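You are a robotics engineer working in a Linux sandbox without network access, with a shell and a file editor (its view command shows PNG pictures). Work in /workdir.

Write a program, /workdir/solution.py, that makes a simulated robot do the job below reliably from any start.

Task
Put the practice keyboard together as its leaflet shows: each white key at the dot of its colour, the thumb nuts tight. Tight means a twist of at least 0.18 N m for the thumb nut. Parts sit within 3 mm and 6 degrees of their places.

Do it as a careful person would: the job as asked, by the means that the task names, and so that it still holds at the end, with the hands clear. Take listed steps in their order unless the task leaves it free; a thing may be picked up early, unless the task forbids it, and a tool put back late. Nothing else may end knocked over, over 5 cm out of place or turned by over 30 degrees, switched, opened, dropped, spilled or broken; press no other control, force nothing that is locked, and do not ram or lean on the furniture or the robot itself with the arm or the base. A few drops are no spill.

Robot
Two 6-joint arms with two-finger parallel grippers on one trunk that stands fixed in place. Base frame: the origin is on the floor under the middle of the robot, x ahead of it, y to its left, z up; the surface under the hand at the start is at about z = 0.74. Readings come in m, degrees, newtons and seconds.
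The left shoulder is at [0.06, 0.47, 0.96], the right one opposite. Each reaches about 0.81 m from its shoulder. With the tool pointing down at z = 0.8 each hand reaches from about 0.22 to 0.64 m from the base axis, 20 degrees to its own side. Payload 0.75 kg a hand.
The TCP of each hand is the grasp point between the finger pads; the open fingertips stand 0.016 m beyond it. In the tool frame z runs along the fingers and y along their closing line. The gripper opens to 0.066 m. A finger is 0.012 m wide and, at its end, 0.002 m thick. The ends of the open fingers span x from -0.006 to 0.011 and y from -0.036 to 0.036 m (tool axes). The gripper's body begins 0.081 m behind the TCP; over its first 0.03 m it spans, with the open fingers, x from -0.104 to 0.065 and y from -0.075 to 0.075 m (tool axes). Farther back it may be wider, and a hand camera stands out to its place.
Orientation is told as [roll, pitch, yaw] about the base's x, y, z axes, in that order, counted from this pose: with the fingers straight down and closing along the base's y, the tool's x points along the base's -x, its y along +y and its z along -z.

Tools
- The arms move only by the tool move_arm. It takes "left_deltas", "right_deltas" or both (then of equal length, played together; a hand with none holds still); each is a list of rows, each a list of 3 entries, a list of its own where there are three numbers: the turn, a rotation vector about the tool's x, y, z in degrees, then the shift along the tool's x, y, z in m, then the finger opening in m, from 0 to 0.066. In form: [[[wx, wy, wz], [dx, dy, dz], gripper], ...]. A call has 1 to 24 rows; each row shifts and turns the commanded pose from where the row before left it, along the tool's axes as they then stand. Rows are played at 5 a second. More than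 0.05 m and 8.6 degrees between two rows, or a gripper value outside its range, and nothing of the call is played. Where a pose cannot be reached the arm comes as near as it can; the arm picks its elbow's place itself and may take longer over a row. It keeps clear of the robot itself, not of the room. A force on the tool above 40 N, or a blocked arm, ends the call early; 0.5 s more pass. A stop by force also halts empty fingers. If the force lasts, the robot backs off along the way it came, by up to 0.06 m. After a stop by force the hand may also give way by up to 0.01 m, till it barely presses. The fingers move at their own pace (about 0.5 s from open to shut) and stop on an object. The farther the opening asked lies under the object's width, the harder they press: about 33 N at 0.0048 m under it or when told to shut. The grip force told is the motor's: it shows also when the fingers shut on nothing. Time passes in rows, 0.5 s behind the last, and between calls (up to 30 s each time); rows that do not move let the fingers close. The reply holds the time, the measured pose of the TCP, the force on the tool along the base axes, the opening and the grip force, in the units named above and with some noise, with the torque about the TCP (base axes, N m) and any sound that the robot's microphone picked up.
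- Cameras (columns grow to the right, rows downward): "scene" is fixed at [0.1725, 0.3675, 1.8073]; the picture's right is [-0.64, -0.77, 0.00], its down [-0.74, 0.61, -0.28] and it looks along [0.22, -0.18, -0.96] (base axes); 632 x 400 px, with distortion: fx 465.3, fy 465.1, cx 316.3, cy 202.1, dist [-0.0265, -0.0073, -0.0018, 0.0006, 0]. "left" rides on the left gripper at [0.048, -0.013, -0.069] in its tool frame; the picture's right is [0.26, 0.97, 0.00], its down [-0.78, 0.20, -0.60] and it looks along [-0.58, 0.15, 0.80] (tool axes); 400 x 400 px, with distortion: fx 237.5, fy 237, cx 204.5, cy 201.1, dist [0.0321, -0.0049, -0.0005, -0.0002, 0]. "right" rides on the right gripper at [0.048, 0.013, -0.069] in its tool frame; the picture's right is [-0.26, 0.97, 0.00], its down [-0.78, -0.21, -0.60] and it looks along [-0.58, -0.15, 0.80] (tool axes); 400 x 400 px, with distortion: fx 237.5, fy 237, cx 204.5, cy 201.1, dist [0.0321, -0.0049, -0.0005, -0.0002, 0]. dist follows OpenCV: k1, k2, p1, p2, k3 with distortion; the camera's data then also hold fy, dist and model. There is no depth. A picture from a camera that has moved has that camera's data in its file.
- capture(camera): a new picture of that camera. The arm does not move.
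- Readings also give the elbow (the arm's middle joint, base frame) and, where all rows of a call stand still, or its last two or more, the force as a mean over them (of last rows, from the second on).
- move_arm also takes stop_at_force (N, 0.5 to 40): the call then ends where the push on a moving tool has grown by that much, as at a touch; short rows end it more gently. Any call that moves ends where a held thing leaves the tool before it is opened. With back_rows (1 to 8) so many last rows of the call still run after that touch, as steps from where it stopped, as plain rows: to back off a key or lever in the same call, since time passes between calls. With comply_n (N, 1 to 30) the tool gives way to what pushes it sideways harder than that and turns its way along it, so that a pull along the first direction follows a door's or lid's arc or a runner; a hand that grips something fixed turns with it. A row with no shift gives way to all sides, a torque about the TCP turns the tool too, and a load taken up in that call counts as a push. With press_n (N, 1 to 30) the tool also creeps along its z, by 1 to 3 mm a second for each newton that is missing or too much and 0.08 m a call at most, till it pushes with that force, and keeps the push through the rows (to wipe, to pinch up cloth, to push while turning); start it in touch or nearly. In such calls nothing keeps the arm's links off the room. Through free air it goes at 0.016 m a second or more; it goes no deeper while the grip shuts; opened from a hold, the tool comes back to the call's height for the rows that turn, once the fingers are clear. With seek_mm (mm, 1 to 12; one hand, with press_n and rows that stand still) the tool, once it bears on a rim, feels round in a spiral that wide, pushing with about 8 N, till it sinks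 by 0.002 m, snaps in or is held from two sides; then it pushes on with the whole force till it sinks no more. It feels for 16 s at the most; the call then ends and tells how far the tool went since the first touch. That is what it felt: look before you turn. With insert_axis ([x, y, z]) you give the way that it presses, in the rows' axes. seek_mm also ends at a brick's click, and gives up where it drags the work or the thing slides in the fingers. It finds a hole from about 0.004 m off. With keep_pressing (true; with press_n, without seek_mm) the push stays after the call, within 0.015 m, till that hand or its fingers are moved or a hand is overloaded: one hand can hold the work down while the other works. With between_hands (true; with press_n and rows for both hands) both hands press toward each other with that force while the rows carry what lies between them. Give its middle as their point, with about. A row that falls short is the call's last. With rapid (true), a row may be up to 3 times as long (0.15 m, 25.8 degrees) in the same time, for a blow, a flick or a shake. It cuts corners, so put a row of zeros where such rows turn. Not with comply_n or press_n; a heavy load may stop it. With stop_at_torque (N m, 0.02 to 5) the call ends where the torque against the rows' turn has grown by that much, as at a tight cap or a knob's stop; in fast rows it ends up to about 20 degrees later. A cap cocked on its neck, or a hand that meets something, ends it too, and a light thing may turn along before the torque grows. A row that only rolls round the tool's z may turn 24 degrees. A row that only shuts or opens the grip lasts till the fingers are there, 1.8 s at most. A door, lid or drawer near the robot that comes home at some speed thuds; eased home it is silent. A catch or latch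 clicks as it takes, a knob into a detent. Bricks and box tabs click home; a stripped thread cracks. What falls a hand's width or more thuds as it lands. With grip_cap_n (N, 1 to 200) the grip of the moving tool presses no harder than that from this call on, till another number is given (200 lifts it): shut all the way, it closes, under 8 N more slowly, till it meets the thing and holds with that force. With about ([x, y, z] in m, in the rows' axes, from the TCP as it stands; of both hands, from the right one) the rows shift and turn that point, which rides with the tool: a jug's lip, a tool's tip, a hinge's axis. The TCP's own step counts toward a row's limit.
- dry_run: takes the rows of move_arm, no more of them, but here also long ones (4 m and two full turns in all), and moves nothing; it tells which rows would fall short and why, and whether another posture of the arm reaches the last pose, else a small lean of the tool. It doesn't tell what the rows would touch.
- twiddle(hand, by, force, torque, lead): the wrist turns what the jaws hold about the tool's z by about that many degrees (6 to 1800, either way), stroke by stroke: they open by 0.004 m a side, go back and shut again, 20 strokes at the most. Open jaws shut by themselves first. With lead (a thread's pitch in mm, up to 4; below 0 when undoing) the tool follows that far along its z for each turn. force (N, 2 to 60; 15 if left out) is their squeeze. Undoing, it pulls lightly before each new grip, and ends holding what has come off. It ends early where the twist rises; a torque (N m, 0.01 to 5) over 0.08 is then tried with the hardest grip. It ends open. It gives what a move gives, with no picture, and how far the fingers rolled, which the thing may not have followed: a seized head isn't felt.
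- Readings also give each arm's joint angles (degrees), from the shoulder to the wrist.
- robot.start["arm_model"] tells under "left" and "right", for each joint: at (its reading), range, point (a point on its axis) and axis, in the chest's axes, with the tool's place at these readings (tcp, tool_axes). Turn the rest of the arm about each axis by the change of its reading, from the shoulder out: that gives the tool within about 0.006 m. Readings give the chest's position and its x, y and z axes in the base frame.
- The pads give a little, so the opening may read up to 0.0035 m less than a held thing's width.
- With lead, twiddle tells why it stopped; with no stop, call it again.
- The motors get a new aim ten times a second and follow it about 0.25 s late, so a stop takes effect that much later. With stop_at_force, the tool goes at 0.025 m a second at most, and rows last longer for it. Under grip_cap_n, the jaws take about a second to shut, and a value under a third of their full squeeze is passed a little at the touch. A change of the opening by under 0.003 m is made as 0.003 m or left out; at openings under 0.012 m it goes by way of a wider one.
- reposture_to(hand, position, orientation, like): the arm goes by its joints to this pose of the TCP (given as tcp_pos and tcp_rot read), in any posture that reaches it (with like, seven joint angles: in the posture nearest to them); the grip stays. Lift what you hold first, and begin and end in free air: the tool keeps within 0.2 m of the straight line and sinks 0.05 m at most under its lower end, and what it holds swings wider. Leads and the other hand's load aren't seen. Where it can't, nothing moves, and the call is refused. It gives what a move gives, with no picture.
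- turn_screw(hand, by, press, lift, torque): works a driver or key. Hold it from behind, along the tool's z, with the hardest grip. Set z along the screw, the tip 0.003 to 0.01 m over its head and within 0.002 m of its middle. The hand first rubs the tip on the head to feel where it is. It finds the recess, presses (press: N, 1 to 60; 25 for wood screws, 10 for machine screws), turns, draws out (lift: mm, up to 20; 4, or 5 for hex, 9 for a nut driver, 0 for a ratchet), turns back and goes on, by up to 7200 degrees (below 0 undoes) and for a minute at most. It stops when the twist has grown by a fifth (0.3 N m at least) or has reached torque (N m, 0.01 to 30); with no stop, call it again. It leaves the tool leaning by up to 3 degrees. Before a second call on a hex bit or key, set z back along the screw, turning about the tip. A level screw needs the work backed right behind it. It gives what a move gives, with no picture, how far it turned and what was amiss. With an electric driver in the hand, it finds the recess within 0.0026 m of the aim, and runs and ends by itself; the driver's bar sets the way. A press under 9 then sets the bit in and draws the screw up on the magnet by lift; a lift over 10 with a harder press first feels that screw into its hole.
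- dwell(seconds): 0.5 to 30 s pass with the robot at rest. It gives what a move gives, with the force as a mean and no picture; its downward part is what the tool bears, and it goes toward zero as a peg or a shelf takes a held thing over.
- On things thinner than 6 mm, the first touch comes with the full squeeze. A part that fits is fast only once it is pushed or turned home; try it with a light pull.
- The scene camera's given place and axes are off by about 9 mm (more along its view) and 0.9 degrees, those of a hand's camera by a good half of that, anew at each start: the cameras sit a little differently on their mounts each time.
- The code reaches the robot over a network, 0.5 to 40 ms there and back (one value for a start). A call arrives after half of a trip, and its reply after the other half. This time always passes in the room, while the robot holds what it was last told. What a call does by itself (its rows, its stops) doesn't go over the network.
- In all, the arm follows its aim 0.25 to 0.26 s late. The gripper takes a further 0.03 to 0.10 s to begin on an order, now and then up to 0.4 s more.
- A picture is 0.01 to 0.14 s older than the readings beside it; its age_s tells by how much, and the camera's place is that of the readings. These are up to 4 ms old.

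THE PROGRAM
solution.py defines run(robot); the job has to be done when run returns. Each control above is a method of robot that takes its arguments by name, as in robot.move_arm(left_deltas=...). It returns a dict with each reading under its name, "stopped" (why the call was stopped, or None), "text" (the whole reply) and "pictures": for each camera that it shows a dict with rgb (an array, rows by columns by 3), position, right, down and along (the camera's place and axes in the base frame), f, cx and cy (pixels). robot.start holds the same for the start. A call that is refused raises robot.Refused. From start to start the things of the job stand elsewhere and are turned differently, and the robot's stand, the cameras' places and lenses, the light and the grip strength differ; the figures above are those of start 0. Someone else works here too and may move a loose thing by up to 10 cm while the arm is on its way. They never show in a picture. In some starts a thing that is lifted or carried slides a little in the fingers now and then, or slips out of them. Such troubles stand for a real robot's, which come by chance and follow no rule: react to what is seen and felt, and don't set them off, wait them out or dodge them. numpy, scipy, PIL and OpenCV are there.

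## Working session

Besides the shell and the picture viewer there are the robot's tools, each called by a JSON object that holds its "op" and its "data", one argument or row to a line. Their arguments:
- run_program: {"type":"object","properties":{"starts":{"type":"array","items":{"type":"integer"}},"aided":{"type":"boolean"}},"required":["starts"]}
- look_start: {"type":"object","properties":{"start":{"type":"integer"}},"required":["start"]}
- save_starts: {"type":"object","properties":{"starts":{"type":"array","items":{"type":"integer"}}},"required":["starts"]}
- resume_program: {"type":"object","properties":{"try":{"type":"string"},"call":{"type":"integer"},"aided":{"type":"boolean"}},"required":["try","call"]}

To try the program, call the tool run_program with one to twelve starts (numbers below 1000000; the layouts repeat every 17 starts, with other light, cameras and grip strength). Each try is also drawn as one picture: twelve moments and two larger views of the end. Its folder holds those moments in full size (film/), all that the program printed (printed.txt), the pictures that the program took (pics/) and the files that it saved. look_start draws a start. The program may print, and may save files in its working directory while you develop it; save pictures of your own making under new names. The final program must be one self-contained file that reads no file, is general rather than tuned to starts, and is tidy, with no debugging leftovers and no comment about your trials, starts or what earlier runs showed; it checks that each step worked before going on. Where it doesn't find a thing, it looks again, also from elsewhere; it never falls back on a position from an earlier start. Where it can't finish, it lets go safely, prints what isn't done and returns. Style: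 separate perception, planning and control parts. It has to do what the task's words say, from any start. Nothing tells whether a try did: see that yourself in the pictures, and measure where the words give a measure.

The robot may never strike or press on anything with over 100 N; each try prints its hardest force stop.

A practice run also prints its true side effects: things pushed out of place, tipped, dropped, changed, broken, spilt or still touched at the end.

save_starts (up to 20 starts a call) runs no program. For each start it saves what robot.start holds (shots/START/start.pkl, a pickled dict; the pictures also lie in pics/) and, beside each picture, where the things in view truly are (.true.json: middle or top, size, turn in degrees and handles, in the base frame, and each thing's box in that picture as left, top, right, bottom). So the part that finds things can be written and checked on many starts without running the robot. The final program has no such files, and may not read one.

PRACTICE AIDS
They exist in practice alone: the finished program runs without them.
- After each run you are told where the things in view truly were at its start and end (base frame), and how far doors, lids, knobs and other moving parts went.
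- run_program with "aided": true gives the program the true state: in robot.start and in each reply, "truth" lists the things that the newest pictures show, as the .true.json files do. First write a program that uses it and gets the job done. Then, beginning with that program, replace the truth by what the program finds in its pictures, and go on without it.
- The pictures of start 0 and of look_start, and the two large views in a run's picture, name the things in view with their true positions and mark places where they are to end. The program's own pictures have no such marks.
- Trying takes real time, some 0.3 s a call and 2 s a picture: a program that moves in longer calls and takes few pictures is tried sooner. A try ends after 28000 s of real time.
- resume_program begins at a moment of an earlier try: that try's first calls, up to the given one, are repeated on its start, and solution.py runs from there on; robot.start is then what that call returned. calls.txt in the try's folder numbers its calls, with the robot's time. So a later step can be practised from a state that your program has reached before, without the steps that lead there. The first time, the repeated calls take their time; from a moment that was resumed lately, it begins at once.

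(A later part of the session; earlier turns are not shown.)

```bash
cd /workdir; cat src/45_find.py
```

```text
# ======================================================================
# Perception: finding the kit's things in pictures
# ======================================================================

# Patches (material, span in x, span in y) by which each kind of thing shows from above; "-" marks an absent material.
MARKS = {
    "bed": [[("felt", (-70, -50), (-76, 76)), ("felt", (97, 109), (-76, 76)), ("walnut", (-38, 0), (-90, 90)),
             ("walnut", (-96, -82), (-100, 100)), ("walnut", (-74, -58), (91, 104)),
             ("walnut", (-74, -58), (-104, -91)), ("-walnut", (-150, -134), (-100, 100))]],
    "key": [[("white", (70, 101), (-3, 3)), ("white", (30, 70), (-3, 3)), ("maple", (109, 140), (-3, 3)),
             ("maple", (140, 188), (-3, 3)), ("-white", (58, 100), (12, 15)), ("-white", (58, 100), (-15, -12))],
            [("white", (28, 40), (-4, 4)), ("white", (3, 28), (-4, 4)), ("maple", (50, 120), (-3, 3)),
             ("maple", (120, 205), (-3, 3)), ("-white", (5, 40), (17, 21)), ("-white", (5, 40), (-21, -17))]],
    "sharp": [[("black", (32, 52), (-3, 3)), ("black", (6, 32), (-3, 3)), ("maple", (64, 95), (-3, 3)),
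               ("maple", (95, 150), (-3, 3)), ("-white", (-20, -5), (-3, 3))]],
    "cheek": [[("walnut", (70, 140), (-9, 9)), ("walnut", (3, 70), (-9, 9)), ("walnut", (140, 207), (-9, 9)),
               ("-walnut", (-24, -12), (-9, 9)), ("-walnut", (222, 234), (-9, 9))]],
    "rail": [[("red", (74, 148), (-8, 8)), ("red", (3, 74), (-8, 8)), ("red", (148, 219), (-8, 8)),
              ("-red", (3, 219), (21, 25)), ("-red", (3, 219), (-25, -21))]],
    "nut": [[("brass", (-8, 8), (-8, 8)), ("-white", (-16, 16), (-16, 16)), ("-brass", (20, 26), (-16, 16)),
             ("-brass", (-26, -20), (-16, 16))]],
}
SURFACES = ("anything", "mat", "walnut", "maple", "white", "black", "felt", "red", "brass")
SURE, LOCKED = 0.68, 0.7
LIKELY = {"key": 0.47, "sharp": 0.5, "cheek": 0.6, "rail": 0.5, "nut": 0.57}
LIKELY_ASTRAY = {"key": 0.39, "sharp": 0.42, "cheek": 0.52, "rail": 0.42, "nut": 0.55}


def surface_odds(view):
    """For each pixel, how likely it shows each of SURFACES."""
    tints = tint(cv2.GaussianBlur(view.rgb * view.gain, (0, 0), 0.8))
    odds = [(1 + tint_misfit(tints, np.array(material), np.array(0.15)) / 8) ** -5.5 / float(TINT_SPREAD[material].prod())
            for material in map(MATERIAL.get, SURFACES)]
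    return np.stack(odds, 2) / sum(odds)[:, :, None]


class TopView:
    """Pictures laid on a level plane: for each of SURFACES, how likely each cell shows it."""

    CELL, CORNER, CELLS = 2.0, np.array([120.0, -720.0]), (330, 760)

    def __init__(self, views, height, known=()):
        self.height = height
        cells = np.indices(self.CELLS).transpose(1, 2, 0) * self.CELL + self.CORNER
        points = np.dstack([cells, np.full(self.CELLS, height)])
        total, self.seen = np.zeros(self.CELLS + (len(SURFACES),), np.float32), np.zeros(self.CELLS, np.float32)
        for view in views:
            free = view.free.copy()
            for part in known:
                for low, high in zip(part.shape.low, part.shape.high):
                    view.blank(free, apply(part.pose, list(itertools.product(*zip(low, high)))), 1)
            pixels = view.project(points).astype(np.float32)
            steepness = np.maximum(unit(view.pose[:3, 3] - points)[..., 2] - 0.3, 0)
            weight = (cv2.remap(free, pixels, None, cv2.INTER_NEAREST) * steepness ** 8).astype(np.float32)
            total += weight[..., None] * cv2.remap(surface_odds(view), pixels, None, cv2.INTER_NEAREST)
            self.seen += weight
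        self.odds = dict(zip(SURFACES, (total / (self.seen[..., None] + 1e-12)).transpose(2, 0, 1).copy()))
        self.seen = self.seen > 1e-10

    def read(self, layer, places):
        cells = ((places - self.CORNER) / self.CELL).astype(np.float32)
        return cv2.remap(layer, cells[..., 1], cells[..., 0], cv2.INTER_LINEAR)

    def match(self, marks, count, prior=lambda places: np.ones(len(places))):
        """The level frames at which these marks fit best, with their scores."""
        material, x, y = marks[0]
        anchor = np.array([sum(x), sum(y), 0]) / 2
        reach = np.mean([min(x[0] for _, x, _ in marks), max(x[1] for _, x, _ in marks)])
        strength = cv2.blur(self.odds[material], (3, 3))
        seeds = np.argwhere((strength > 0.35) & (np.indices(self.CELLS).sum(0) % 2 == 0)) * self.CELL + self.CORNER
        seeds = seeds[prior(seeds) > 0]
        layers = {name: np.where(self.seen, self.odds[name.strip("-")], np.float32(0.25)) for name, _, _ in marks}
        found = []
        for angle in np.arange(0, 360, 4) * DEG:
            turn = turn_z(angle) @ shift(*-anchor)
            places = seeds[::1 + len(seeds) // 8000]
            score = prior(places + apply(turn, (reach, 0, 0))[:2]) ** len(marks)
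            places, score = places[score > 0], score[score > 0]
            for name, x, y in marks[::-1]:
                if len(places):
                    probes = apply(turn, box_skin((x, y, (0, 0)), 3 + max(x[1] - x[0], y[1] - y[0]) / 12))[:, :2]
                    share = self.read(layers[name], places[:, None] + probes).mean(1)
                    share = 1 - share if name[0] == "-" else share
                    places, score = places[share > 0.15], (score * share)[share > 0.15]
            found += [(score[k] ** (1 / len(marks)), shift(*places[k]) @ turn) for k in np.argsort(-score)[:300]]
        best = []
        found.sort(key=lambda entry: -entry[0])
        while found and len(best) < count and found[0][0] > 0.4:
            best.append(found[0])
            apart = inverse(found[0][1] @ shift(*anchor)) @ np.array([frame for _, frame in found]) @ shift(*anchor)
            same = (np.abs(apart[:, 0, 3]) < 45) & (np.abs(apart[:, 1, 3]) < 11) & (apart[:, 0, 0] > 0.9)
            same |= np.hypot(apart[:, 0, 3], apart[:, 1, 3]) < 13
            found = [entry for entry, drop in zip(found, same) if not drop]
        return best


def pooled(supports):
    count = sum(support.count for support in supports)
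    return Support(sum(support.share * support.count for support in supports) / max(count, 1), count, 1.0)


def lock(view, bodies, doubt, attempts):
    """Sets a view's place by the bed and what is on it, from up to `doubt` mm off. Returns the share of outline found.

    The rows of pins also fit when they are one pin off, so those places are tried as well.
    """
    def fit_from(place, doubt, jitter):
        view.pose = place
        focus = place @ shift(z=np.clip(np.linalg.norm(bodies[0].middle - place[:3, 3]), 120, 280))
        freedom = Freedom([view], focus, [2 * doubt] * 3 + [doubt / 2] * 3)
        freedom.move(jitter * freedom.spread / 4)
        reaches = [reach for reach in (20, 10, 5, 3) if reach <= 2 * doubt]
        support = pooled(fit_edges([view], bodies, [freedom], reaches=reaches, spacing=8).values())
        tried.append((support.share * (support.count > 130), view.pose))
        return support

    start, chance, tried = view.pose, np.random.default_rng(0), []
    for attempt in range(attempts):
        if fit_from(start, doubt, chance.normal(size=6) * min(attempt, 1)).count < 100 or tried[-1][0] > LOCKED:
            break
    share, place = max(tried, key=lambda entry: entry[0])
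    for pins in (1, -1) if 0.5 < share < 0.85 else ():
        fit_from(shift(*pins * PIN_PITCH * bodies[0].pose[:3, 1]) @ place, 5, 0)
    share, view.pose = max(tried, key=lambda entry: entry[0])
    return share


def find_bed(view, level):
    """The bed as a roughly placed view shows it, with the view's place set to suit; None if it doesn't show it."""
    told = view.pose
    for _, frame in TopView([view], level + BED_TOP).match(MARKS["bed"][0], 2):
        bed = Part("bed", shift(z=level) @ frame)
        if lock(view, [bed], 12, 5) > LOCKED:
            return bed
        view.pose = told
    return None


def calibrate(views, landmarks, reach=3):
    """Fits the arms' errors, and the places of things that lie flat, to views that are locked on those things."""
    outlines = [Edges(view, landmarks, [], reach, 9) for view in views]
    freedoms = [Calibration(kinematics, views) for kinematics in {view.kinematics for view in views}]
    freedoms += [resting([part], 30, 5, lift=0.05, tilt=0.005) for part in landmarks]
    freedoms += [Freedom(landmarks, np.eye(4), (1e-3, 1e-3, 2, 1e-4, 1e-4, 1e-4))]
    for width in np.array([0.5, 0.5, 0.3, 0.2]) * reach:
        improve([edges for edges in outlines if len(edges.body)], freedoms + [slack(view, (), 0.7, 0.2) for view in views], width)


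def colour_excess(views, bed):
    """By what factor each colour channel shows the bed's felt and wood too strongly."""
    excess = []
    for material, x, z in (("felt", (-68, -52), 19.5), ("walnut", (-30, -14), BED_TOP)):
        points = apply(bed.pose, box_skin((x, (-76, 76), (z, z)), 8))
        tints = [tint(view.colours(view.project(points)[None]))[0, view.shows(view.project(points))] for view in views]
        excess.append(np.median(np.vstack(tints + [LOOKS[material][:3]]), 0) - LOOKS[material][:3])
    _, red, blue = np.mean(excess, 0)
    return np.exp(excess[0][0] + np.array([red, 0, blue]) - (red + blue) / 3)


def colour_agreement(views, part, others):
    """How well the pictures' colours suit a part at its pose, from 0 to 1. Each of its materials counts alike."""
    shape, ring = part.shape, np.array([(math.cos(k * np.pi / 4), math.sin(k * np.pi / 4)) for k in range(8)])
    probes = []
    for low, high, material in zip(shape.low, shape.high, shape.material):
        across = 0.5 + ring * (0.1 if material == MATERIAL["hole"] else 0.38)
        probes += [low + (high - low) * (*place, z) for place in across for z in (0, 0.5, 1)]
    sums = np.zeros((2, len(MATERIAL)))
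    for view in views:
        pixels = view.project(apply(part.pose, probes))
        _, shade, body, solid, face, material = first_hits(view, [part] + list(others), pixels)
        tints = tint(view.colours(pixels[None])[0])
        glare = (material == MATERIAL["brass"]) & (tints[:, 0] > 5.3)
        score = np.maximum(1 / (1 + (tint_misfit(tints, material, shade) / 7) ** 2), 0.7 * glare)
        facing = np.abs((view.rays(pixels) * part.pose[:3, face].T).sum(1))
        weight = view.shows(pixels) * (body == 0) * (solid == np.arange(len(probes)) // 24) * np.interp(facing, (0.2, 0.7), (0, 1))
        sums += [np.bincount(material, values, len(MATERIAL)) for values in (weight * score, weight)]
    scores, weights = sums / np.maximum(sums[1], 8 * len(views))
    return scores.sum() / max(weights.sum(), 1e-9)


def white_surroundings(views, key, others):
    """The share of white round a key's head: much of it means that the head is only a piece of some larger white thing."""
    around_head = box_skin([*zip(key.shape.low[0] - 5, key.shape.high[0] + 5)], 5)
    found = []
    for view in views:
        pixels = view.project(apply(key.pose, around_head))
        beside = np.all([first_hits(view, [key] + others, pixels + aside)[2] < 0 for aside in ((2, 2), (2, -2), (-2, 2), (-2, -2))], 0)
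        misfit = tint_misfit(tint(view.colours(pixels[None])[0]), np.array(MATERIAL["white"]), np.array(0.0))
        found += list(misfit[beside & view.shows(pixels)] < 7)
    return np.mean(found or [0.0])


def nut_likeness(view, nut):
    """Brass looks much like wood, but a nut stands out all round from what is behind it, and its top is plain. From 0 to 1."""
    ring = np.array([turn_z(angle * DEG)[:3, 0] for angle in range(0, 360, 15)])
    rim = cv2.convexHull(np.float32(view.project(apply(nut.pose, np.vstack([13 * ring + UP * z for z in (4, 13.5)])))))[:, 0]
    across = rim.mean(0) + (rim - rim.mean(0))[:, None] * np.array([0.7, 0.8, 0.9, 1.2])[:, None]
    tints = tint(view.colours(across))[view.shows(across[:, 3]) > 0]
    contrasts = np.linalg.norm(tints[:, :3] - tints[:, 3:], axis=2).max(1)
    spokes = view.project(apply(nut.pose, ring[:, None] * np.arange(5.2, 11, 0.7)[:, None] + UP * NUT_HEIGHT))
    steps = np.ptp(tint(view.colours(spokes))[..., 0], axis=1)[view.shows(spokes[:, -1]) > 0]
    top_shows = len(steps) > 8 and unit(view.pose[:3, 3] - nut.middle) @ nut.pose[:3, 2] > 0.5
    return ((np.interp(np.median(contrasts), (0.25, 0.5), (0.4, 1)) if len(contrasts) > 6 else 1)
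            * (np.interp(np.median(steps), (0.11, 0.2), (1, 0.62)) if top_shows else 1))


def lying(shape, quarters):
    """A part's pose over the level frame on which it lies, rolled about its length by so many quarter turns."""
    roll = turn_x(quarters * np.pi / 2) @ shift(z=-shape.high[0, 2] / 2)
    return shift(z=-apply(roll, shape.corners)[:, 2].min()) @ roll


def end_for_end(shape):
    return shift(shape.middle[0]) @ turn_z(np.pi) @ shift(-shape.middle[0])


def clearest_views(views, part, count, least=0.12):
    """The views that show most of a part, and most steeply."""
    spine = apply(part.pose, part.shape.middle + np.linspace(-0.55, 0.55, 12)[:, None] * (part.shape.size[0], 0, 0))
    merits = [(view.shows(view.project(spine)) * unit(view.pose[:3, 3] - spine)[:, 2] ** 2).mean() for view in views]
    return [views[k] for k in np.argsort(merits)[::-1][:count] if merits[k] > least]


def rate(views, part, others, reaches, freedom):
    """Fits a part to pictures, and rates from 0 to 1 how well it then explains them."""
    places = [view.pose for view in views]
    near = [other for other in others if np.linalg.norm(other.middle - part.middle) < 190]
    freedoms = [freedom] + [Freedom([view], view.pose, (0.7, 0.7, 0.7, 0.15, 0.15, 0.15)) for view in views]
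    support = fit_edges(views, [part], freedoms, near, reaches, spacing=3 if part.kind == "nut" else 6)[part]
    rating = support.rating * (1.0 if part.on_edge else math.sqrt(colour_agreement(views, part, near)))
    if part.kind == "key":
        rating *= 1 - white_surroundings(views, part, near)
    if part.kind == "nut":
        rating *= np.median([nut_likeness(view, part) for view in views])
    for view, place in zip(views, places):
        view.pose = place
    return rating * (1.0 if part.pose[2, 2] > 0.8 else 0.93)


def rate_along(views, part, others):
    """Fits and rates a lying part; where that leaves a doubt, also from farther along its length."""
    start, rated = part.pose, []
    for along, reaches, doubt in [(0, (6, 3), 3), (0, (12, 6, 3), 12)] + [(along, (6, 3), 3) for along in (6, -6, 12, -12)]:
        part.pose = start @ shift(along)
        rated.append((rate(views, part, others, reaches, resting([part], doubt, doubt / 2, lift=1.2, tilt=0.3)), part.pose))
        if rated[-1][0] > SURE:
            break
    rating, part.pose = max(rated, key=lambda entry: entry[0])
    return rating


def rate_aloft(view, part, tool):
    """Fits and rates a part that the other hand, at a tool pose, holds up; where that leaves a doubt, also from beside it."""
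    start, rated = part.pose, []
    for along, aside in itertools.product((0, 6, -6), (0, 4, -4, 8, -8)):
        part.pose = start @ shift(along, aside)
        rated.append((rate([view], part, [], (8, 5, 3), Freedom([part], tool, (3, 3, 3, 0.8, 2, 0.8))), part.pose))
        if rated[-1][0] > SURE:
            break
    rating, part.pose = max(rated, key=lambda entry: entry[0])
    return rating


def identify(views, names, frame, others):
    """Which of these like things lies at a level frame, and how: flat, on another of its sides or propped up. (rating, part)"""
    sample = Part("re" if names[0] in NOTES and len(names) > 1 else names[0], frame)
    views, rated, middle = clearest_views(views, sample, 3), [(0.0, None)], shift(*sample.shape.middle)
    sides = {"nut": (2,), "cheek": (1,), "rail": (1,)}.get(sample.kind, (1, -1, 2))
    level = [shift(y=aside) for aside in (0, 4, -4)] + [lying(sample.shape, quarters) for quarters in sides]
    propped = [shift(z=4) @ middle @ turn_x(roll * DEG) @ inverse(middle) for roll in (0, 18, -18) if sample.kind != "nut"]
    for start, flat in [(start, True) for start in level] + [(start, False) for start in propped] if views else ():
        part = Part(sample.name, frame @ start)
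        if rate(views, part, others, (9, 5), resting([part], 15, 6, *((1.5, 0.1) if flat else (9, 4)))) < 0.25:
            continue
        turns = [np.eye(4)] + [end_for_end(part.shape)] * (part.kind == "cheek")
        variants = [Part(name, part.pose @ turn) for name in names for turn in turns]
        variants.sort(key=lambda variant: -colour_agreement(views, variant, []))
        for variant in variants[:3 if quarter_turns(start) else 1]:
            if flat:
                lowered = Part(variant.name, shift(z=frame[2, 3] - variant.lowest) @ variant.pose)
                rated.append((rate(views, lowered, others, (5, 3), resting([lowered], 8, 4)), lowered))
            freedom = resting([variant], 8, 4, *((3, 0.6) if flat else (6, 3)))
            rated.append((rate(views, variant, others, (5, 3), freedom) - 0.04, variant))
        if max(rating for rating, _ in rated) > SURE:
            break
    rating, part = max(rated, key=lambda entry: entry[0])
    return rate_along(views, part, others) if 0.3 < rating < SURE else rating, part


def overlap(part, other):
    """Whether two things would fill the same room."""
    spine = part.shape.middle * (1, 0, 0.7) + np.linspace(-0.45, 0.45, 20)[:, None] * (part.shape.size[0], 0, 0)
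    return (other.shape.gaps(apply(inverse(other.pose) @ part.pose, spine)) < 1.5).mean() > 0.2


def find_parts(views, bench):
    """Adds to the bench those of its missing parts that the views show lying on the mat or the table."""
    top = TopView(views, bench.level + 16, bench.things) if bench.missing() else None
    for kind in ("key", "sharp", "cheek", "rail", "nut"):
        def wanted():
            return [name for name in bench.missing() if Part(name).kind == kind]

        matches = [match for marks in MARKS[kind] if wanted() for match in top.match(marks, 2 * len(wanted()) + 3, bench.on_offer)]
        doubtful = []
        for _, frame in sorted(matches, key=lambda match: -match[0]):
            if wanted():
                frame = shift(z=bench.floor(Part(wanted()[0], frame).middle)) @ frame
                if not any(overlap(Part(wanted()[0], frame), other) for other in bench.things):
                    rating, part = identify(views, list(dict.fromkeys(wanted())), frame, bench.things)
                    trace("find", kind, round(_, 2), round(rating, 2), part and part.name, part and brief(part.pose @ shift(*part.shape.middle)))
                    if rating > SURE:
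                        bench.admit(part)
                    elif rating > LIKELY[kind]:
                        doubtful.append((rating, part))
        for _, part in sorted(doubtful, key=lambda entry: -entry[0]):
            bench.admit(part)


def likely_slides(view, things):
    """The slides over the table by which these things, moving together, would best explain a view's colours."""
    pixels = np.indices((32, 32)).reshape(2, -1).T / 32 * view.free.shape[::-1]
    distance, shade, *_, material = first_hits(view, things, pixels)
    surface = np.array([SURFACES.index(name) if name in SURFACES else 0 for name in LOOKS])[material]
    keep = (surface > 0) & (shade < 0.5)
    points = view.pose[:3, 3] + view.rays(pixels)[keep] * distance[keep, None]
    odds, middle, found = surface_odds(view), shift(*things[0].middle), []
    offsets = box_skin(((-126, 126), (-126, 126), (0, 0)), 7)
    for angle in range(-35, 36, 5):
        turn = middle @ turn_z(angle * DEG) @ inverse(middle)
        spots = view.project(apply(turn, points) + offsets[:, None])
        shown = view.shows(spots)
        u, v = np.rint(spots).astype(int).transpose(2, 0, 1) * shown
        scores = np.where(shown, odds[v, u, surface[keep]], 0.35).sum(1)
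        found.append((scores.max(), shift(*offsets[scores.argmax()]) @ turn))
    return [slide for _, slide in sorted(found, key=lambda entry: -entry[0])[:3]]


def follow_bed(view, bench):
    """Puts the bed, with all that is fitted on it, where a view shows it. Returns whether the view does."""
    things, told, found = [bench.bed] + bench.fitted, view.pose, []
    for slide in likely_slides(view, things) + [np.eye(4)]:
        view.pose = inverse(slide) @ told
        found.append((lock(view, things, 10, 4), told @ inverse(view.pose) @ bench.bed.pose))
        if found[-1][0] > LOCKED:
            break
    (share, seen), view.pose = max(found, key=lambda entry: entry[0]), told
    if share < 0.53:
        return False
    slide = shift(*seen[:2, 3], bench.level) @ turn_z(heading(seen)) @ inverse(bench.bed.pose)
    for thing in things:
        thing.pose = rigid(slide @ thing.pose)
    fit_edges([view], things, [slack(view), bench.sliding([], 5)], spacing=7)
    return True


def close_in(view, bench, load=()):
    """Sets the place of a close view of the bed, which may have been nudged by some mm. The hand's load goes with the view."""
    things, found = [bench.bed] + bench.fitted, []
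    bodies = things + [view, *load]
    believed = [body.pose for body in bodies]
    for nudge in ((0, 0), (0, 7), (0, -7), (0, 13), (0, -13), (5, 3), (-5, -3), (5, -3), (-5, 3), (9, 6), (-9, -6)):
        slide = shift(*believed[0][:3, :2] @ nudge)
        for body, place in zip(bodies, believed):
            body.pose = slide @ place if body in things else place
        support = fit_edges([view], things, [slack(view, load), bench.sliding([], 1.5)], load, (12, 6, 3), 7)
        found.append((pooled(support.values()).share - np.hypot(*nudge) / 300, [body.pose for body in bodies]))
        trace("  nudge", nudge, round(found[-1][0], 2), (bodies[0].pose - believed[0])[:2, 3].round(1))
        if found[-1][0] > 0.8:
            break
    for body, place in zip(bodies, max(found, key=lambda entry: entry[0])[1]):
        body.pose = place


def misfit(part, seat):
    """How far a part's middle is from where it would be in a seat. The play of a hole along the part counts less."""
    middle = shift(*part.shape.middle)
    return np.linalg.norm((inverse(seat @ middle) @ part.pose @ middle)[:3, 3] * (0.6, 1, 1))


def in_seat(part, seat):
    """Whether a part is in a seat, the right way round; a nut only has to be on its thread."""
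    lifts = np.arange(THREAD_LENGTH + 1) if part.kind == "nut" else [0]
    return any(misfit(part, seat @ shift(z=lift) @ turn) < 2.8 and np.abs((seat @ turn - part.pose)[:3, :3]).max() < 0.2
               for turn in symmetries(part.name) for lift in lifts)
```

```bash
cd /workdir; cat src/46_stray.py
```

```text
# ======================================================================
# Perception: parts that have fallen on or against other things
# ======================================================================

# The height of each kind of part's centre line, and the stretches (materials, span in x) that this line runs through.
SPINES = {"key": (9, [(("white",), (0, 44)), (("white", "maple"), (44, 105)), (("maple",), (105, 210))]),
          "sharp": (9, [(("black",), (0, 58)), (("maple",), (58, 164))]),
          "cheek": (18, [(("walnut",), (0, 210))]), "rail": (8, [(("red",), (0, 222))]), "nut": (8, [(("brass", "white"), (-12, 12))])}


def novelty(view, bench):
    """For every other pixel: how much better each of SURFACES explains it than what should be there, and that thing's distance."""
    odds = surface_odds(view)[::2, ::2]
    size, odds = odds.shape[:2], odds.reshape(-1, len(SURFACES))
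    pixels = 2.0 * np.indices(size)[::-1].reshape(2, -1).T
    distance, _, body, *_, material = first_hits(view, bench.things, pixels)
    rays, eye = view.rays(pixels), view.pose[:3, 3]
    to_mat = (bench.level - eye[2]) / np.minimum(rays[:, 2], -1e-3)
    material[(body < 0) & (bench.inside_mat(eye + rays * to_mat[:, None]) > 4)] = MATERIAL["mat"]
    surface = np.array([SURFACES.index(name) if name in SURFACES else 0 for name in LOOKS])[material]
    dark = np.array([look[0] < 4.6 for look in LOOKS.values()])[material]
    explained = np.where(surface, odds[np.arange(len(odds)), surface] + 0.6 * dark * odds[:, SURFACES.index("black")], 0.7)
    gain = np.log((odds + 0.15) / (0.75 * explained[:, None] + 0.4)) * view.free[::2, ::2].reshape(-1, 1)
    return np.float32(np.c_[gain, np.minimum(distance, to_mat + 15)].reshape(*size, -1))


class Novelties:
    """The space over the mat in cells: for each of SURFACES, how much the views speak for an unknown thing of it there."""

    CELL, PACE = 4.0, 8.0

    def __init__(self, views, bench):
        self.corner = np.r_[bench.mat.min(0) - 60, bench.level - 4]
        counts = np.int32(np.r_[np.ptp(bench.mat, axis=0) + 120, 100] / self.CELL)
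        total, in_sight = np.zeros((*counts, len(SURFACES)), np.float32), np.zeros(counts, bool)
        floor = np.indices((*counts[:2], 1))[..., 0].transpose(1, 2, 0) * self.CELL + self.corner
        for view in views:
            gains = novelty(view, bench)
            for layer in range(counts[2]):
                points = floor + UP * layer * self.CELL
                seen = cv2.remap(gains, np.float32(view.project(points) / 2), None, cv2.INTER_NEAREST)
                in_front = np.linalg.norm(points - view.pose[:3, 3], axis=2) < seen[..., -1] + 3
                total[:, :, layer] += seen[..., :-1] * in_front[..., None]
                in_sight[:, :, layer] |= in_front
        total[~in_sight] = -1.5
        self.gains = {name: np.pad(total[1:-1, 1:-1, 1:-1, index], 1, constant_values=-2) for index, name in enumerate(SURFACES)}

    @staticmethod
    def seeds(layer, size):
        """The cells round which a layer of gains is highest."""
        strength = ndimage.uniform_filter(layer, size)
        cells = np.argwhere((strength == ndimage.maximum_filter(strength, 3)) & (strength > 1 / size))
        return cells[np.argsort(-strength[tuple(cells.T)])[:50]] - 0.5

    def match(self, kind, count):
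        """The poses, but for their roll, at which the centre line of a kind of part explains most."""
        height, stretches = SPINES[kind]
        marks = np.arange(stretches[0][1][0] + self.PACE / 2, stretches[-1][1][1], self.PACE)
        along = np.arange(1 - len(marks), len(marks)) * self.PACE
        turns = np.array([turn_z(angle * DEG) @ turn_y(pitch * DEG) for angle in range(0, 360, 4) for pitch in range(-32, 33, 4)])
        turns = np.eye(4)[None] if kind == "nut" else turns
        layers = [np.max([self.gains[name] for name in names], 0) for names, _ in stretches]
        windows = [np.float32((along[:, None] + marks > x[0]) & (along[:, None] + marks <= x[1])) for _, x in stretches]
        found, leading = [], {names[0] for names, _ in stretches}
        for seed in self.seeds(layers[0], 4) if kind == "nut" else np.vstack([self.seeds(self.gains[name], 2) for name in leading]):
            cells = np.rint(seed + turns[:, None, :3, 0] * along[:, None] / self.CELL).astype(int)
            cells = np.ravel_multi_index(tuple(cells.transpose(2, 0, 1)), layers[0].shape, mode="clip")
            scores = sum(layer.ravel()[cells] @ window for layer, window in zip(layers, windows))
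            turn, mark = np.unravel_index(scores.argmax(), scores.shape)
            found.append((scores.max() / len(marks), shift(*self.corner + seed * self.CELL) @ turns[turn] @ shift(-marks[mark], 0, -height)))
        best = []
        for score, frame in sorted(found, key=lambda entry: -entry[0]):
            ends = [(marks[0], 0, height), (marks[-1], 0, height)]
            if score > 0.3 and all(np.abs(apply(frame, ends) - apply(other, ends)).max() > 14 for other in best):
                trace("stray?", kind, round(score, 2), brief(frame @ shift(np.mean(marks), 0, height))) if len(best) < count else None
                best.append(frame)
        return best[:count]


def rolled(part, rolls):
    """Copies of a part, rolled about its centre line by so many degrees; a nut is rolled every way."""
    line = shift(z=SPINES[part.kind][0])
    return [Part(part.name, part.pose @ line @ turn_z(bearing * DEG) @ turn_x(roll * DEG) @ inverse(line))
            for roll in rolls for bearing in (range(0, 180, 30) if part.kind == "nut" and roll % 180 else [0])]


def buried(part, others):
    """The share of a part's outline that lies deep inside other things or the table."""
    points = apply(part.pose, (part.shape.edge_point[::9] - (0, 0, 9)) * (1, 0.5, 0.5) + (0, 0, 9))
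    inside = [other.shape.gaps(apply(inverse(other.pose), points)) < 0 for other in others]
    return np.any(inside + [points[:, 2] < TABLE - 4], 0).mean()


def identify_stray(views, name, frames, others):
    """How a part lies whose centre line is about as in one of these frames. (rating, part)"""
    all_round = (0, 30, -30, 60, -60, 90, -90, 135, -135, 180)
    stages = [((0, 90, -90, 180), (14, 8, 4)), (all_round, (8, 5, 3)), ((0, 12, -12), (5, 3))]
    rated, best = [], [Part(name, frame) for frame in frames]
    for rolls, reaches in stages[name == "nut":]:
        for part in [copy for part in best for copy in rolled(part, rolls)]:
            clear = clearest_views(views, part, 3)
            rating = rate(clear, part, others, reaches, resting([part], 6, 4, lift=6, tilt=4)) if len(clear) > 1 else 0.0
            rated.append((rating * (1 - buried(part, others)) ** 3, part))
        rated.sort(key=lambda entry: -entry[0])
        best = [part for _, part in rated[:2]]
    return rated[0] if rated else (0.0, None)


def find_strays(views, bench):
    """Adds to the bench those of its missing parts that the views show anywhere over the mat.

    Returns the places at which there seems to be one, but not surely.
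    """
    space, hints = None, []
    for name in bench.missing():
        space, kind = space or Novelties(views, bench), Part(name).kind
        frames = space.match(kind, 3 if kind == "nut" else 6)
        rating, part = identify_stray(views, name, frames, bench.things)
        trace("stray", round(rating, 2), name, part and brief(part.pose @ shift(*part.shape.middle)))
        if rating > LIKELY_ASTRAY[kind]:
            bench.admit(part)
            space = None
        if frames and rating < SURE:
            hints.append((part if rating > 0.3 else Part(name, frames[0])).middle)
    return hints


def review(views, bench):
    """Checks the loose parts that the views should show, and looks for those that are gone. Returns places of doubt."""
    doubtful = []
    for part in list(bench.loose):
        clear = clearest_views(views, part, 2, least=0.4)
        rating = rate_along(clear, part, bench.apart_from(part)) if clear else 1.0
        trace("review", part.name, round(rating, 2)) if rating < SURE else None
        if rating < SURE:
            bench.loose.remove(part)
            doubtful += [part] * int(rating > (LIKELY_ASTRAY if bench.perched(part) else LIKELY)[part.kind])
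    find_parts(views, bench)
    for part in doubtful:
        if not bench.perched(part):
            bench.admit(part)
    hints = find_strays(views, bench)
    for part in doubtful:
        bench.admit(part)
    return hints
```

```bash
cd /workdir; cat src/55_grasp.py
```

```text
# ======================================================================
# Planning: grasps, and which hand takes a part where
# ======================================================================

# The tool's pose in the part's frame, the width between the pads, and what speaks against it in the air and at a seat.
Grasp = collections.namedtuple("Grasp", "tool width strain awkwardness")
# What speaks against each of some grasps for one arm, and at which of a part's like poses it is best made.
Access = collections.namedtuple("Access", "arm options costs places askew", defaults=[False])
# One arm takes a part, seen as lying at `start`, and brings it to `goal`, which is its seat if `final`.
Move = collections.namedtuple("Move", "cost arm part grasp start goal final")
# One arm turns a nut on its stud clockwise, from a first angle to a last.
Stroke = collections.namedtuple("Stroke", "cost arm grasp first last")
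LEANS, NUT_LEANS = (-30, -15, 0, 12, 24, 35), (0, 10, 18, 26, 35, 43, -18, -30, -42)
# Ways (roll, aside, up) to come at a lying part: square, rolled, and also off its middle where there is little room.
PICKS = ([(0, 0, 0)], [(roll, 0, 0) for roll in range(-42, 43, 7)], list(itertools.product(range(-26, 27, 13), (0, 3.5, -3.5), (0, 4))))
MEETING_POINT = (400, 0, 930)


def tool_at(x, tip, lean, turn):
    """The tool with its fingertips' lowest corner at height `tip`, its wrist leaning by `lean` degrees toward -x."""
    tip += 5 * abs(math.sin(lean * DEG))
    return shift(x, 0, tip) @ turn_y(-lean * DEG) @ turn_z(turn) @ FINGERS_DOWN @ shift(-PAD_MIDDLE, 0, -FINGER[0, 0])


def nut_grasps():
    return [Grasp(shift(z=9.5) @ turn_y(-lean * DEG) @ turn_z(np.pi) @ FINGERS_DOWN @ shift(-PAD_MIDDLE, 0, -9),
                  26, 0.0, abs(lean) / 20 + (lean < 0)) for lean in NUT_LEANS]


def upright_grasps(name):
    """Those are cheap that lie near the part's middle and let the camera see a hole."""
    shape = SHAPES[name]
    holes = ((shape.low + shape.high) / 2)[shape.material == MATERIAL["hole"], 0]
    places, width, tip = {"sharp": ((15, 36, 99, 145), 12.5, 9), "cheek": ((70, 88, 108, 130, 140, 161), 24.8, 25),
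                          "rail": ((30, 55, 75, 111, 147, 167, 192), 23.8, 4)}.get(name, ((68, 84, 136, 148, 193), 13, 8))
    found = []
    for x, lean, side in itertools.product(places, LEANS, (1, -1)):
        ahead = side * (holes[name == "cheek":] - x) * math.cos(lean * DEG)
        awkwardness = 3 * (not ((ahead > 12) & (ahead < 44)).any()) + (side * lean - 20) ** 2 / 2500
        # A cheek that is pushed down far from its stud cocks on it.
        awkwardness += (name == "cheek") * max(0.0, abs(x - holes[1]) - 16) / 3
        found.append(Grasp(tool_at(x, tip, lean, np.pi * (side > 0)), width, ((x - shape.middle[0]) / 60) ** 2, awkwardness))
    return found


def toppled_grasps(name, quarters):
    shape = SHAPES[name]
    rest, body = lying(shape, quarters), shape.high[0] - shape.low[0]
    width = body[2] if quarters % 2 else 13 if name in NOTES else body[1]
    tip = apply(rest, (0, 0, body[2] / 2))[2] - 3.5
    return [Grasp(inverse(rest) @ tool_at(shape.middle[0] + x, tip, lean, turn), width, ((x - 12) / 40) ** 2 + abs(lean) / 40, 0.0)
            for x, lean, turn in itertools.product((-15, 10, 35, 60), (-25, 0, 25), (0, np.pi))]


@functools.lru_cache(maxsize=None)
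def grasps(name, quarters=0):
    """The ways to hold a part from above, when it is rolled about its length by so many quarter turns."""
    if name == "nut":
        return nut_grasps()
    return toppled_grasps(name, quarters) if quarters else upright_grasps(name)


def symmetries(name):
    """The turns that leave a part as it was."""
    if name == "nut":
        return [turn_z(angle * DEG) for angle in range(0, 360, 15)]
    return [np.eye(4)] + [end_for_end(SHAPES[name])] * (name == "rail")


def stretch(kinematics, tool, rise):
    """What speaks against a tool pose near the end of an arm's reach; infinite where it can't work there."""
    joints = kinematics.joints(tool, 2.5)
    if joints is None or kinematics.joints(backed_off(tool, rise), 0.5) is None:
        return np.inf
    # The robot keeps the hand off its trunk by its own readings.
    if tool[0, 3] < 380 and TRUNK.gaps(apply(kinematics.forward(joints), hand_points(44)[0])).min() < 12:
        return np.inf
    span = np.linalg.norm(wrist_of(tool) - kinematics.shoulder)
    return (max(0.0, span - 540) / 22) ** 2 + span / 1000


def access(arm, options, places, things=(), floor=None, gap=3, rise=45.0):
    """An arm's access to a part, given its like poses with a penalty for each, and the things around it."""
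    costs = np.zeros((len(places), len(options)))
    for (row, (place, penalty)), (column, grasp) in itertools.product(enumerate(places), enumerate(options)):
        cost = penalty + arm.mishaps[id(grasp)] / 2 + stretch(arm.kinematics, place @ grasp.tool, rise)
        if cost < np.inf:
            clear = hand_room(place @ grasp.tool, grasp.width + 2 * gap, things, floor)
            cost += np.inf if clear < -0.5 else max(0.0, 3 - clear) / 3
        costs[row, column] = cost
    return Access(arm, options, costs.min(0), [places[row][0] for row in costs.argmin(0)])


def resting_access(arm, bench, part, place, twists=PICKS[0]):
    """Access to a part that lies at a place, with the hand rolled, set aside and raised in one of some ways."""
    middle, quarters = shift(*part.shape.middle), quarter_turns(place)
    side_up = middle @ turn_x(-quarters * np.pi / 2)
    places = [(place @ turn @ side_up @ turn_x(roll * DEG) @ shift(0, aside, up) @ inverse(side_up), abs(roll) / 10 + (abs(aside) + up) / 2)
              for turn in symmetries(part.name)[:1 if quarters else None] for roll, aside, up in twists]
    askew = twists is not PICKS[0]
    return access(arm, grasps(part.name, quarters), places, bench.apart_from(part), bench.floor, 3 + askew)._replace(askew=askew)


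def picking_accesses(arms, bench, parts):
    """The arms' accesses to those of some loose parts that they can take, askew only if need be; the easiest first."""
    for twists in PICKS[:1 if parts and parts[0].kind == "nut" else None]:
        found = [(part, resting_access(arm, bench, part, part.pose, twists)) for part in parts for arm in arms]
        found = [(part, start) for part, start in found if start.costs.min() < np.inf]
        if found:
            return sorted(found, key=lambda entry: (entry[1].costs + [grasp.strain for grasp in entry[1].options]).min())
    return []


def seat_access(arm, bench, step):
    """Fingers have to stay above the white keys, so a part may have to be let go a little over its seat."""
    drop = {"cheek": 5.5, "rail": 0.0, "nut": THREAD_LENGTH}.get(step.name, 11.5)
    rise = step.pins[0][2] - step.seat[2, 3] - drop + 15
    places = [(bench.bed.pose @ shift(z=drop) @ step.seat @ turn, 0) for turn in symmetries(step.name)]
    things = [thing for thing in bench.things if thing.name != step.name or thing in bench.fitted]
    return access(arm, grasps(step.name, 0), places, things, None, 2, rise)


def best_move(part, start, goal, final=False):
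    """The cheapest grasp that suits two accesses of one arm."""
    costs = start.costs + goal.costs + [grasp.strain + final * grasp.awkwardness for grasp in start.options]
    best = costs.argmin()
    return Move(costs[best], start.arm, part, start.options[best], start.places[best], goal.places[best], final)


def cheapest(options):
    return min((option for option in options if option.cost < np.inf), key=lambda option: option.cost, default=None)


def free_places(bench, part, arms):
    """Yields poses on the mat at which a part would lie clear of everything else, first those near all these arms."""
    along = unit(bench.mat[1] - bench.mat[0])
    grid = box_skin([*zip(bench.mat.min(0), bench.mat.max(0)), (bench.level, bench.level)], 10)
    distance = np.max([np.linalg.norm((grid - arm.kinematics.shoulder)[:, :2], axis=1) for arm in arms], 0)
    grid, distance = grid[distance < 750], distance[distance < 750]
    middle = part.shape.middle * (1, 1, 0)
    outline = box_skin([*part.shape.bounds.T[:2], (4, 4)], 14) - middle
    options = []
    for angle in math.atan2(along[1], along[0]) + np.arange(1 if part.kind == "nut" else 8) * np.pi / 4:
        points = grid[:, None] + apply(turn_z(angle), outline)
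        clear = bench.inside_mat(points).min(1) + (4 if part.upright else -12)
        for thing in bench.apart_from(part):
            beyond = np.abs(apply(inverse(thing.pose), points) - thing.shape.middle) - thing.shape.size / 2
            clear = np.minimum(clear, np.linalg.norm(np.maximum(beyond, 0), axis=2).min(1))
        costs = np.maximum(distance, 500) / 30 - np.minimum(clear, 30) / 8
        options += [(costs[k], shift(*grid[k]) @ turn_z(angle)) for k in np.flatnonzero(clear > 11)]
    frames = np.array([frame for _, frame in sorted(options, key=lambda option: option[0])])
    for _ in range(120):
        if len(frames):
            yield frames[0] @ shift(*-middle)
            frames = frames[np.abs((frames - frames[0])[:, :2] * (99, 99, 0, 1)).max((1, 2)) > 25]


def best_of_first(moves, count):
    return cheapest(itertools.islice((move for move in moves if move.cost < np.inf), count))


def setting_down(bench, part, start):
    """The move that lays a part down at any free place; None if there is none."""
    rest = lying(part.shape, quarter_turns(FINGERS_DOWN @ inverse(start.options[0].tool)))
    goals = (access(start.arm, start.options, [(place @ turn @ rest, 0) for turn in symmetries(part.name)], bench.apart_from(part), bench.floor)
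             for place in free_places(bench, part, [start.arm]))
    return best_of_first((best_move(part, start, goal) for goal in goals), 4)


def unloading_move(arm, bench):
    """The move that gets rid of what a hand holds: to a free place, or else back to where it came from."""
    taken = arm.errand
    return setting_down(bench, arm.held, Access(arm, [taken.grasp], np.zeros(1), [taken.start])) or taken._replace(goal=taken.start)


def relays(bench, part, start, seats):
    """Yields moves that lay a part down where one of the arms can take it on to its seat. A nut may stand on the rail."""
    ledges = [thing.pose @ shift(x, 0, RAIL_HEIGHT) for thing in bench.fitted if thing.kind == "rail" for x in (90, 132)]
    for place in itertools.chain(ledges, free_places(bench, part, [seat.arm for seat in seats])):
        rests = {seat.arm: resting_access(seat.arm, bench, part, place) for seat in seats}
        move = best_move(part, start, rests[start.arm])
        onward = min(best_move(part, rests[seat.arm], seat, True).cost for seat in seats)
        yield move._replace(cost=move.cost + onward + 1 + (place[2, 3] - bench.level) / 40)


def fitting_move(arms, bench, step, parts):
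    """The move that brings one of some parts to the step's seat, or else to a place from which one can. None if there is none."""
    seats = [seat_access(arm, bench, step) for arm in arms]
    starts = picking_accesses(arms, bench, [part for part in parts if part.upright])
    moves = [best_move(part, start, seats[arms.index(start.arm)], True) for part, start in starts if not start.askew]
    if starts and all(move.cost > 5 for move in moves) and min(seat.costs.min() for seat in seats) < np.inf:
        moves += filter(None, [best_of_first(relays(bench, *starts[0], seats), 8)])
    return cheapest(moves)


def hands_apart(one, other):
    """The least distance between two hands that hold one part, with their fingers a little open."""
    points = [apply(grasp.tool, hand_points(round(grasp.width + 20))[0]) for grasp in (one, other)]
    return KDTree(points[0]).query(points[1])[0].min()


def offers(part, start):
    """Moves that hold a part out to the other hand, the best first. A toppled part is rolled half way to its next side."""
    now, side, moves = quarter_turns(part.pose), np.sign(start.arm.kinematics.shoulder[1]), []
    for facing in [np.pi * (now * side < 0)] if now else [np.pi / 2, -np.pi / 2]:
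        meeting = shift(*MEETING_POINT) @ turn_z(facing) @ turn_x((now - np.sign(now) / 2) * np.pi / 2) @ shift(*-part.shape.middle)
        costs = start.costs + access(start.arm, start.options, [(meeting, 0)]).costs
        moves += [Move(cost + grasp.strain - side * wrist_of(meeting @ grasp.tool)[1] / 40, start.arm, part, grasp, place, meeting, False)
                  for cost, grasp, place in zip(costs, start.options, start.places) if cost < np.inf]
    return sorted(moves, key=lambda move: move.cost)


def passing_moves(arms, bench, step, parts):
    """Two moves by which a part goes from hand to hand, to be rolled toward upright or to come within reach; or None."""
    seat_cost = {arm: seat_access(arm, bench, step).costs.min() for arm in arms}
    for part, start in picking_accesses(arms, bench, parts):
        taker, now = arms[start.arm is arms[0]], quarter_turns(part.pose)
        side = np.sign(taker.kinematics.shoulder[1])
        for offer in offers(part, start)[:4] if now or seat_cost[taker] < seat_cost[start.arm] else ():
            options = [grasp for grasp in grasps(part.name, now - int(np.sign(now)))
                       if side * wrist_of(offer.goal @ grasp.tool)[1] > 110 and hands_apart(offer.grasp, grasp) > 24]
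            onward = options and setting_down(bench, part, access(taker, options, [(offer.goal, 0)]))
            if onward:
                return offer, onward
    return None


def tumbles(arm, bench, nut):
    """Yields moves that take an overturned nut, best by its rim, and set it down up to a quarter turn nearer to upright."""
    axis, others, knurl = nut.pose[:3, 2], bench.apart_from(nut), (0, 0, 8.7)
    bearings = math.atan2(axis[1], axis[0]) + np.arange(0, 360, 15) * DEG
    places = [place @ turn_z(angle * DEG) for place in itertools.islice(free_places(bench, nut, [arm]), 0, 12, 3) for angle in range(0, 360, 45)]
    for lean in NUT_LEANS:
        tools = [shift(*apply(nut.pose, knurl)) @ turn_z(bearing) @ tool_at(0, -3.8, lean, np.pi) for bearing in bearings]
        options = [Grasp(inverse(nut.pose) @ tool, 26, 8 * abs(tool[:3, 1] @ axis), 0.0) for tool in tools]
        start = access(arm, options, [(nut.pose, 0)], others, bench.floor)
        costs = start.costs + [grasp.strain for grasp in options]
        for index in np.argsort(costs)[:2] if costs.min() < np.inf else ():
            held = [Part("nut", tool_at(0, 0, new_lean, np.pi) @ inverse(options[index].tool)) for new_lean in NUT_LEANS]
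            goals = [(place @ shift(*-part.middle[:2], 0.5 - part.lowest) @ part.pose, math.acos(0.999 * part.pose[2, 2]) / (6 * DEG))
                     for place in places for part in sorted(held, key=lambda part: -part.pose[2, 2])[:3]]
            only = start._replace(options=[options[index]], costs=start.costs[[index]])
            yield best_move(nut, only, access(arm, only.options, goals, others, bench.floor))


def clearing_move(arms, bench, wanted, within):
    """The move that takes away the nearest other loose part within a distance of some wanted ones; None if there is none."""
    gaps = {part: room(apply(part.pose, part.shape.edge_point[::8]), wanted) for part in bench.loose if part.name != wanted[0].name}
    for other in sorted((part for part in gaps if gaps[part] < within), key=gaps.get):
        moves = [setting_down(bench, part, start) for part, start in picking_accesses(arms, bench, [other])]
        if any(moves):
            return cheapest(filter(None, moves))
    return None


def pushes(part):
    """Yields ways to push a part: a level frame at the spot that is pushed, and the poses that the part goes through."""
    length = part.shape.size[0]
    for angle, most in itertools.product(np.arange(0, 360, 30 if part.kind == "nut" else 180) * DEG, (1, 0.65)):
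        facing, shares = turn_z(heading(part.pose) + angle), np.linspace(0, most, 4)
        along = (facing if part.kind == "nut" else part.pose @ turn_z(angle))[:3, 0]
        end, pivot = part.middle - length / 2 * along, shift(*part.middle + 0.4 * length * along)
        yield shift(*end) @ facing, [shift(*45 * share * facing[:3, 0]) @ part.pose for share in shares]
        for side in (1, -1) * (part.kind != "nut"):
            yield (shift(*end + 18 * along) @ facing @ turn_z(side * np.pi / 2) @ shift(-12),
                   [pivot @ turn_z(-side * share * 65 / length) @ inverse(pivot) @ part.pose for share in shares])


def shoves(arms, bench, part):
    """Yields moves that push a part with the shut fingers; those are cheap that leave it where it is easily taken."""
    others = bench.apart_from(part)
    for spot, stages in pushes(part):
        pushed = Part(part.name, stages[-1])
        if buried(pushed, others) > buried(part, others) or bench.inside_mat(pushed.middle) < min(10, bench.inside_mat(part.middle)):
            continue
        options = [Grasp(inverse(part.pose) @ spot @ turn_x(roll * DEG) @ tool_at(-14, -4, lean, turn), 0, abs(roll) / 20 + (lean < 0), 0.0)
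                   for roll, lean, turn in itertools.product((0, 16, -16), (-34, -24, -12, 0, 14, 32), (0, np.pi))]
        moves = []
        for arm in arms:
            first, *later = [access(arm, options, [(stage, 0)], others, bench.floor, 0) for stage in stages]
            moves.append(best_move(part, first, later[-1]._replace(costs=sum(stage.costs for stage in later))))
        if move := cheapest(moves):
            ease = min(resting_access(arm, bench, part, pushed.pose, PICKS[1][::2]).costs.min() for arm in arms)
            yield move._replace(cost=move.cost + 2 * min(ease, 8) - unit(part.middle - bench.bed.middle) @ spot[:3, 0])


def shoving_move(arms, bench, parts):
    return cheapest(move for part in parts for move in shoves(arms, bench, part))


def next_moves(arms, bench, step):
    """What to do next for a step: one move and None, or two moves with a change of hands between them.

    What lies on the step's seat or on top of other things is taken first.
    """
    parts, seated = bench.named(step.name), Part(step.name, bench.bed.pose @ step.seat)
    move = clearing_move(arms, bench, [seated], 3)
    for choice in filter(None, ([part for part in parts if bench.perched(part)], parts)):
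        if not move:
            move = fitting_move(arms, bench, step, choice)
            if step.name == "nut":
                move = move or cheapest(move for nut in choice if not nut.upright for arm in arms for move in tumbles(arm, bench, nut))
            elif (not move or move.cost > 12) and (passing := passing_moves(arms, bench, step, choice)):
                return passing
    return move or clearing_move(arms, bench, [seated] + parts, 16), None


def strokes(arm, bench, step, grasp):
    """Yields the strokes of up to half a turn that an arm can give a nut on its stud with one grasp."""
    things, run = [thing for thing in bench.things if thing.kind != "nut"], []
    for angle in np.arange(552, 0, -8) * DEG:
        tool = bench.bed.pose @ step.seat @ turn_z(angle) @ grasp.tool
        joints, cost = arm.kinematics.joints(tool), stretch(arm.kinematics, tool, 28)
        if cost == np.inf or hand_room(tool, grasp.width + 14, things) < 0 or joints[4] < 22 * DEG:
            run = []
            continue
        run = (run[-23:] if run and np.abs(joints - run[-1][1]).max() < 20 * DEG else []) + [(angle, joints, cost)]
        if len(run) > 5:
            yield Stroke(60 / len(run) + np.mean([entry[2] for entry in run]) / 2 + grasp.awkwardness, arm, grasp, run[0][0], angle)


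def best_stroke(arms, bench, step):
    return cheapest(stroke for arm in arms for grasp in grasps("nut", 0) for stroke in strokes(arm, bench, step, grasp))
```

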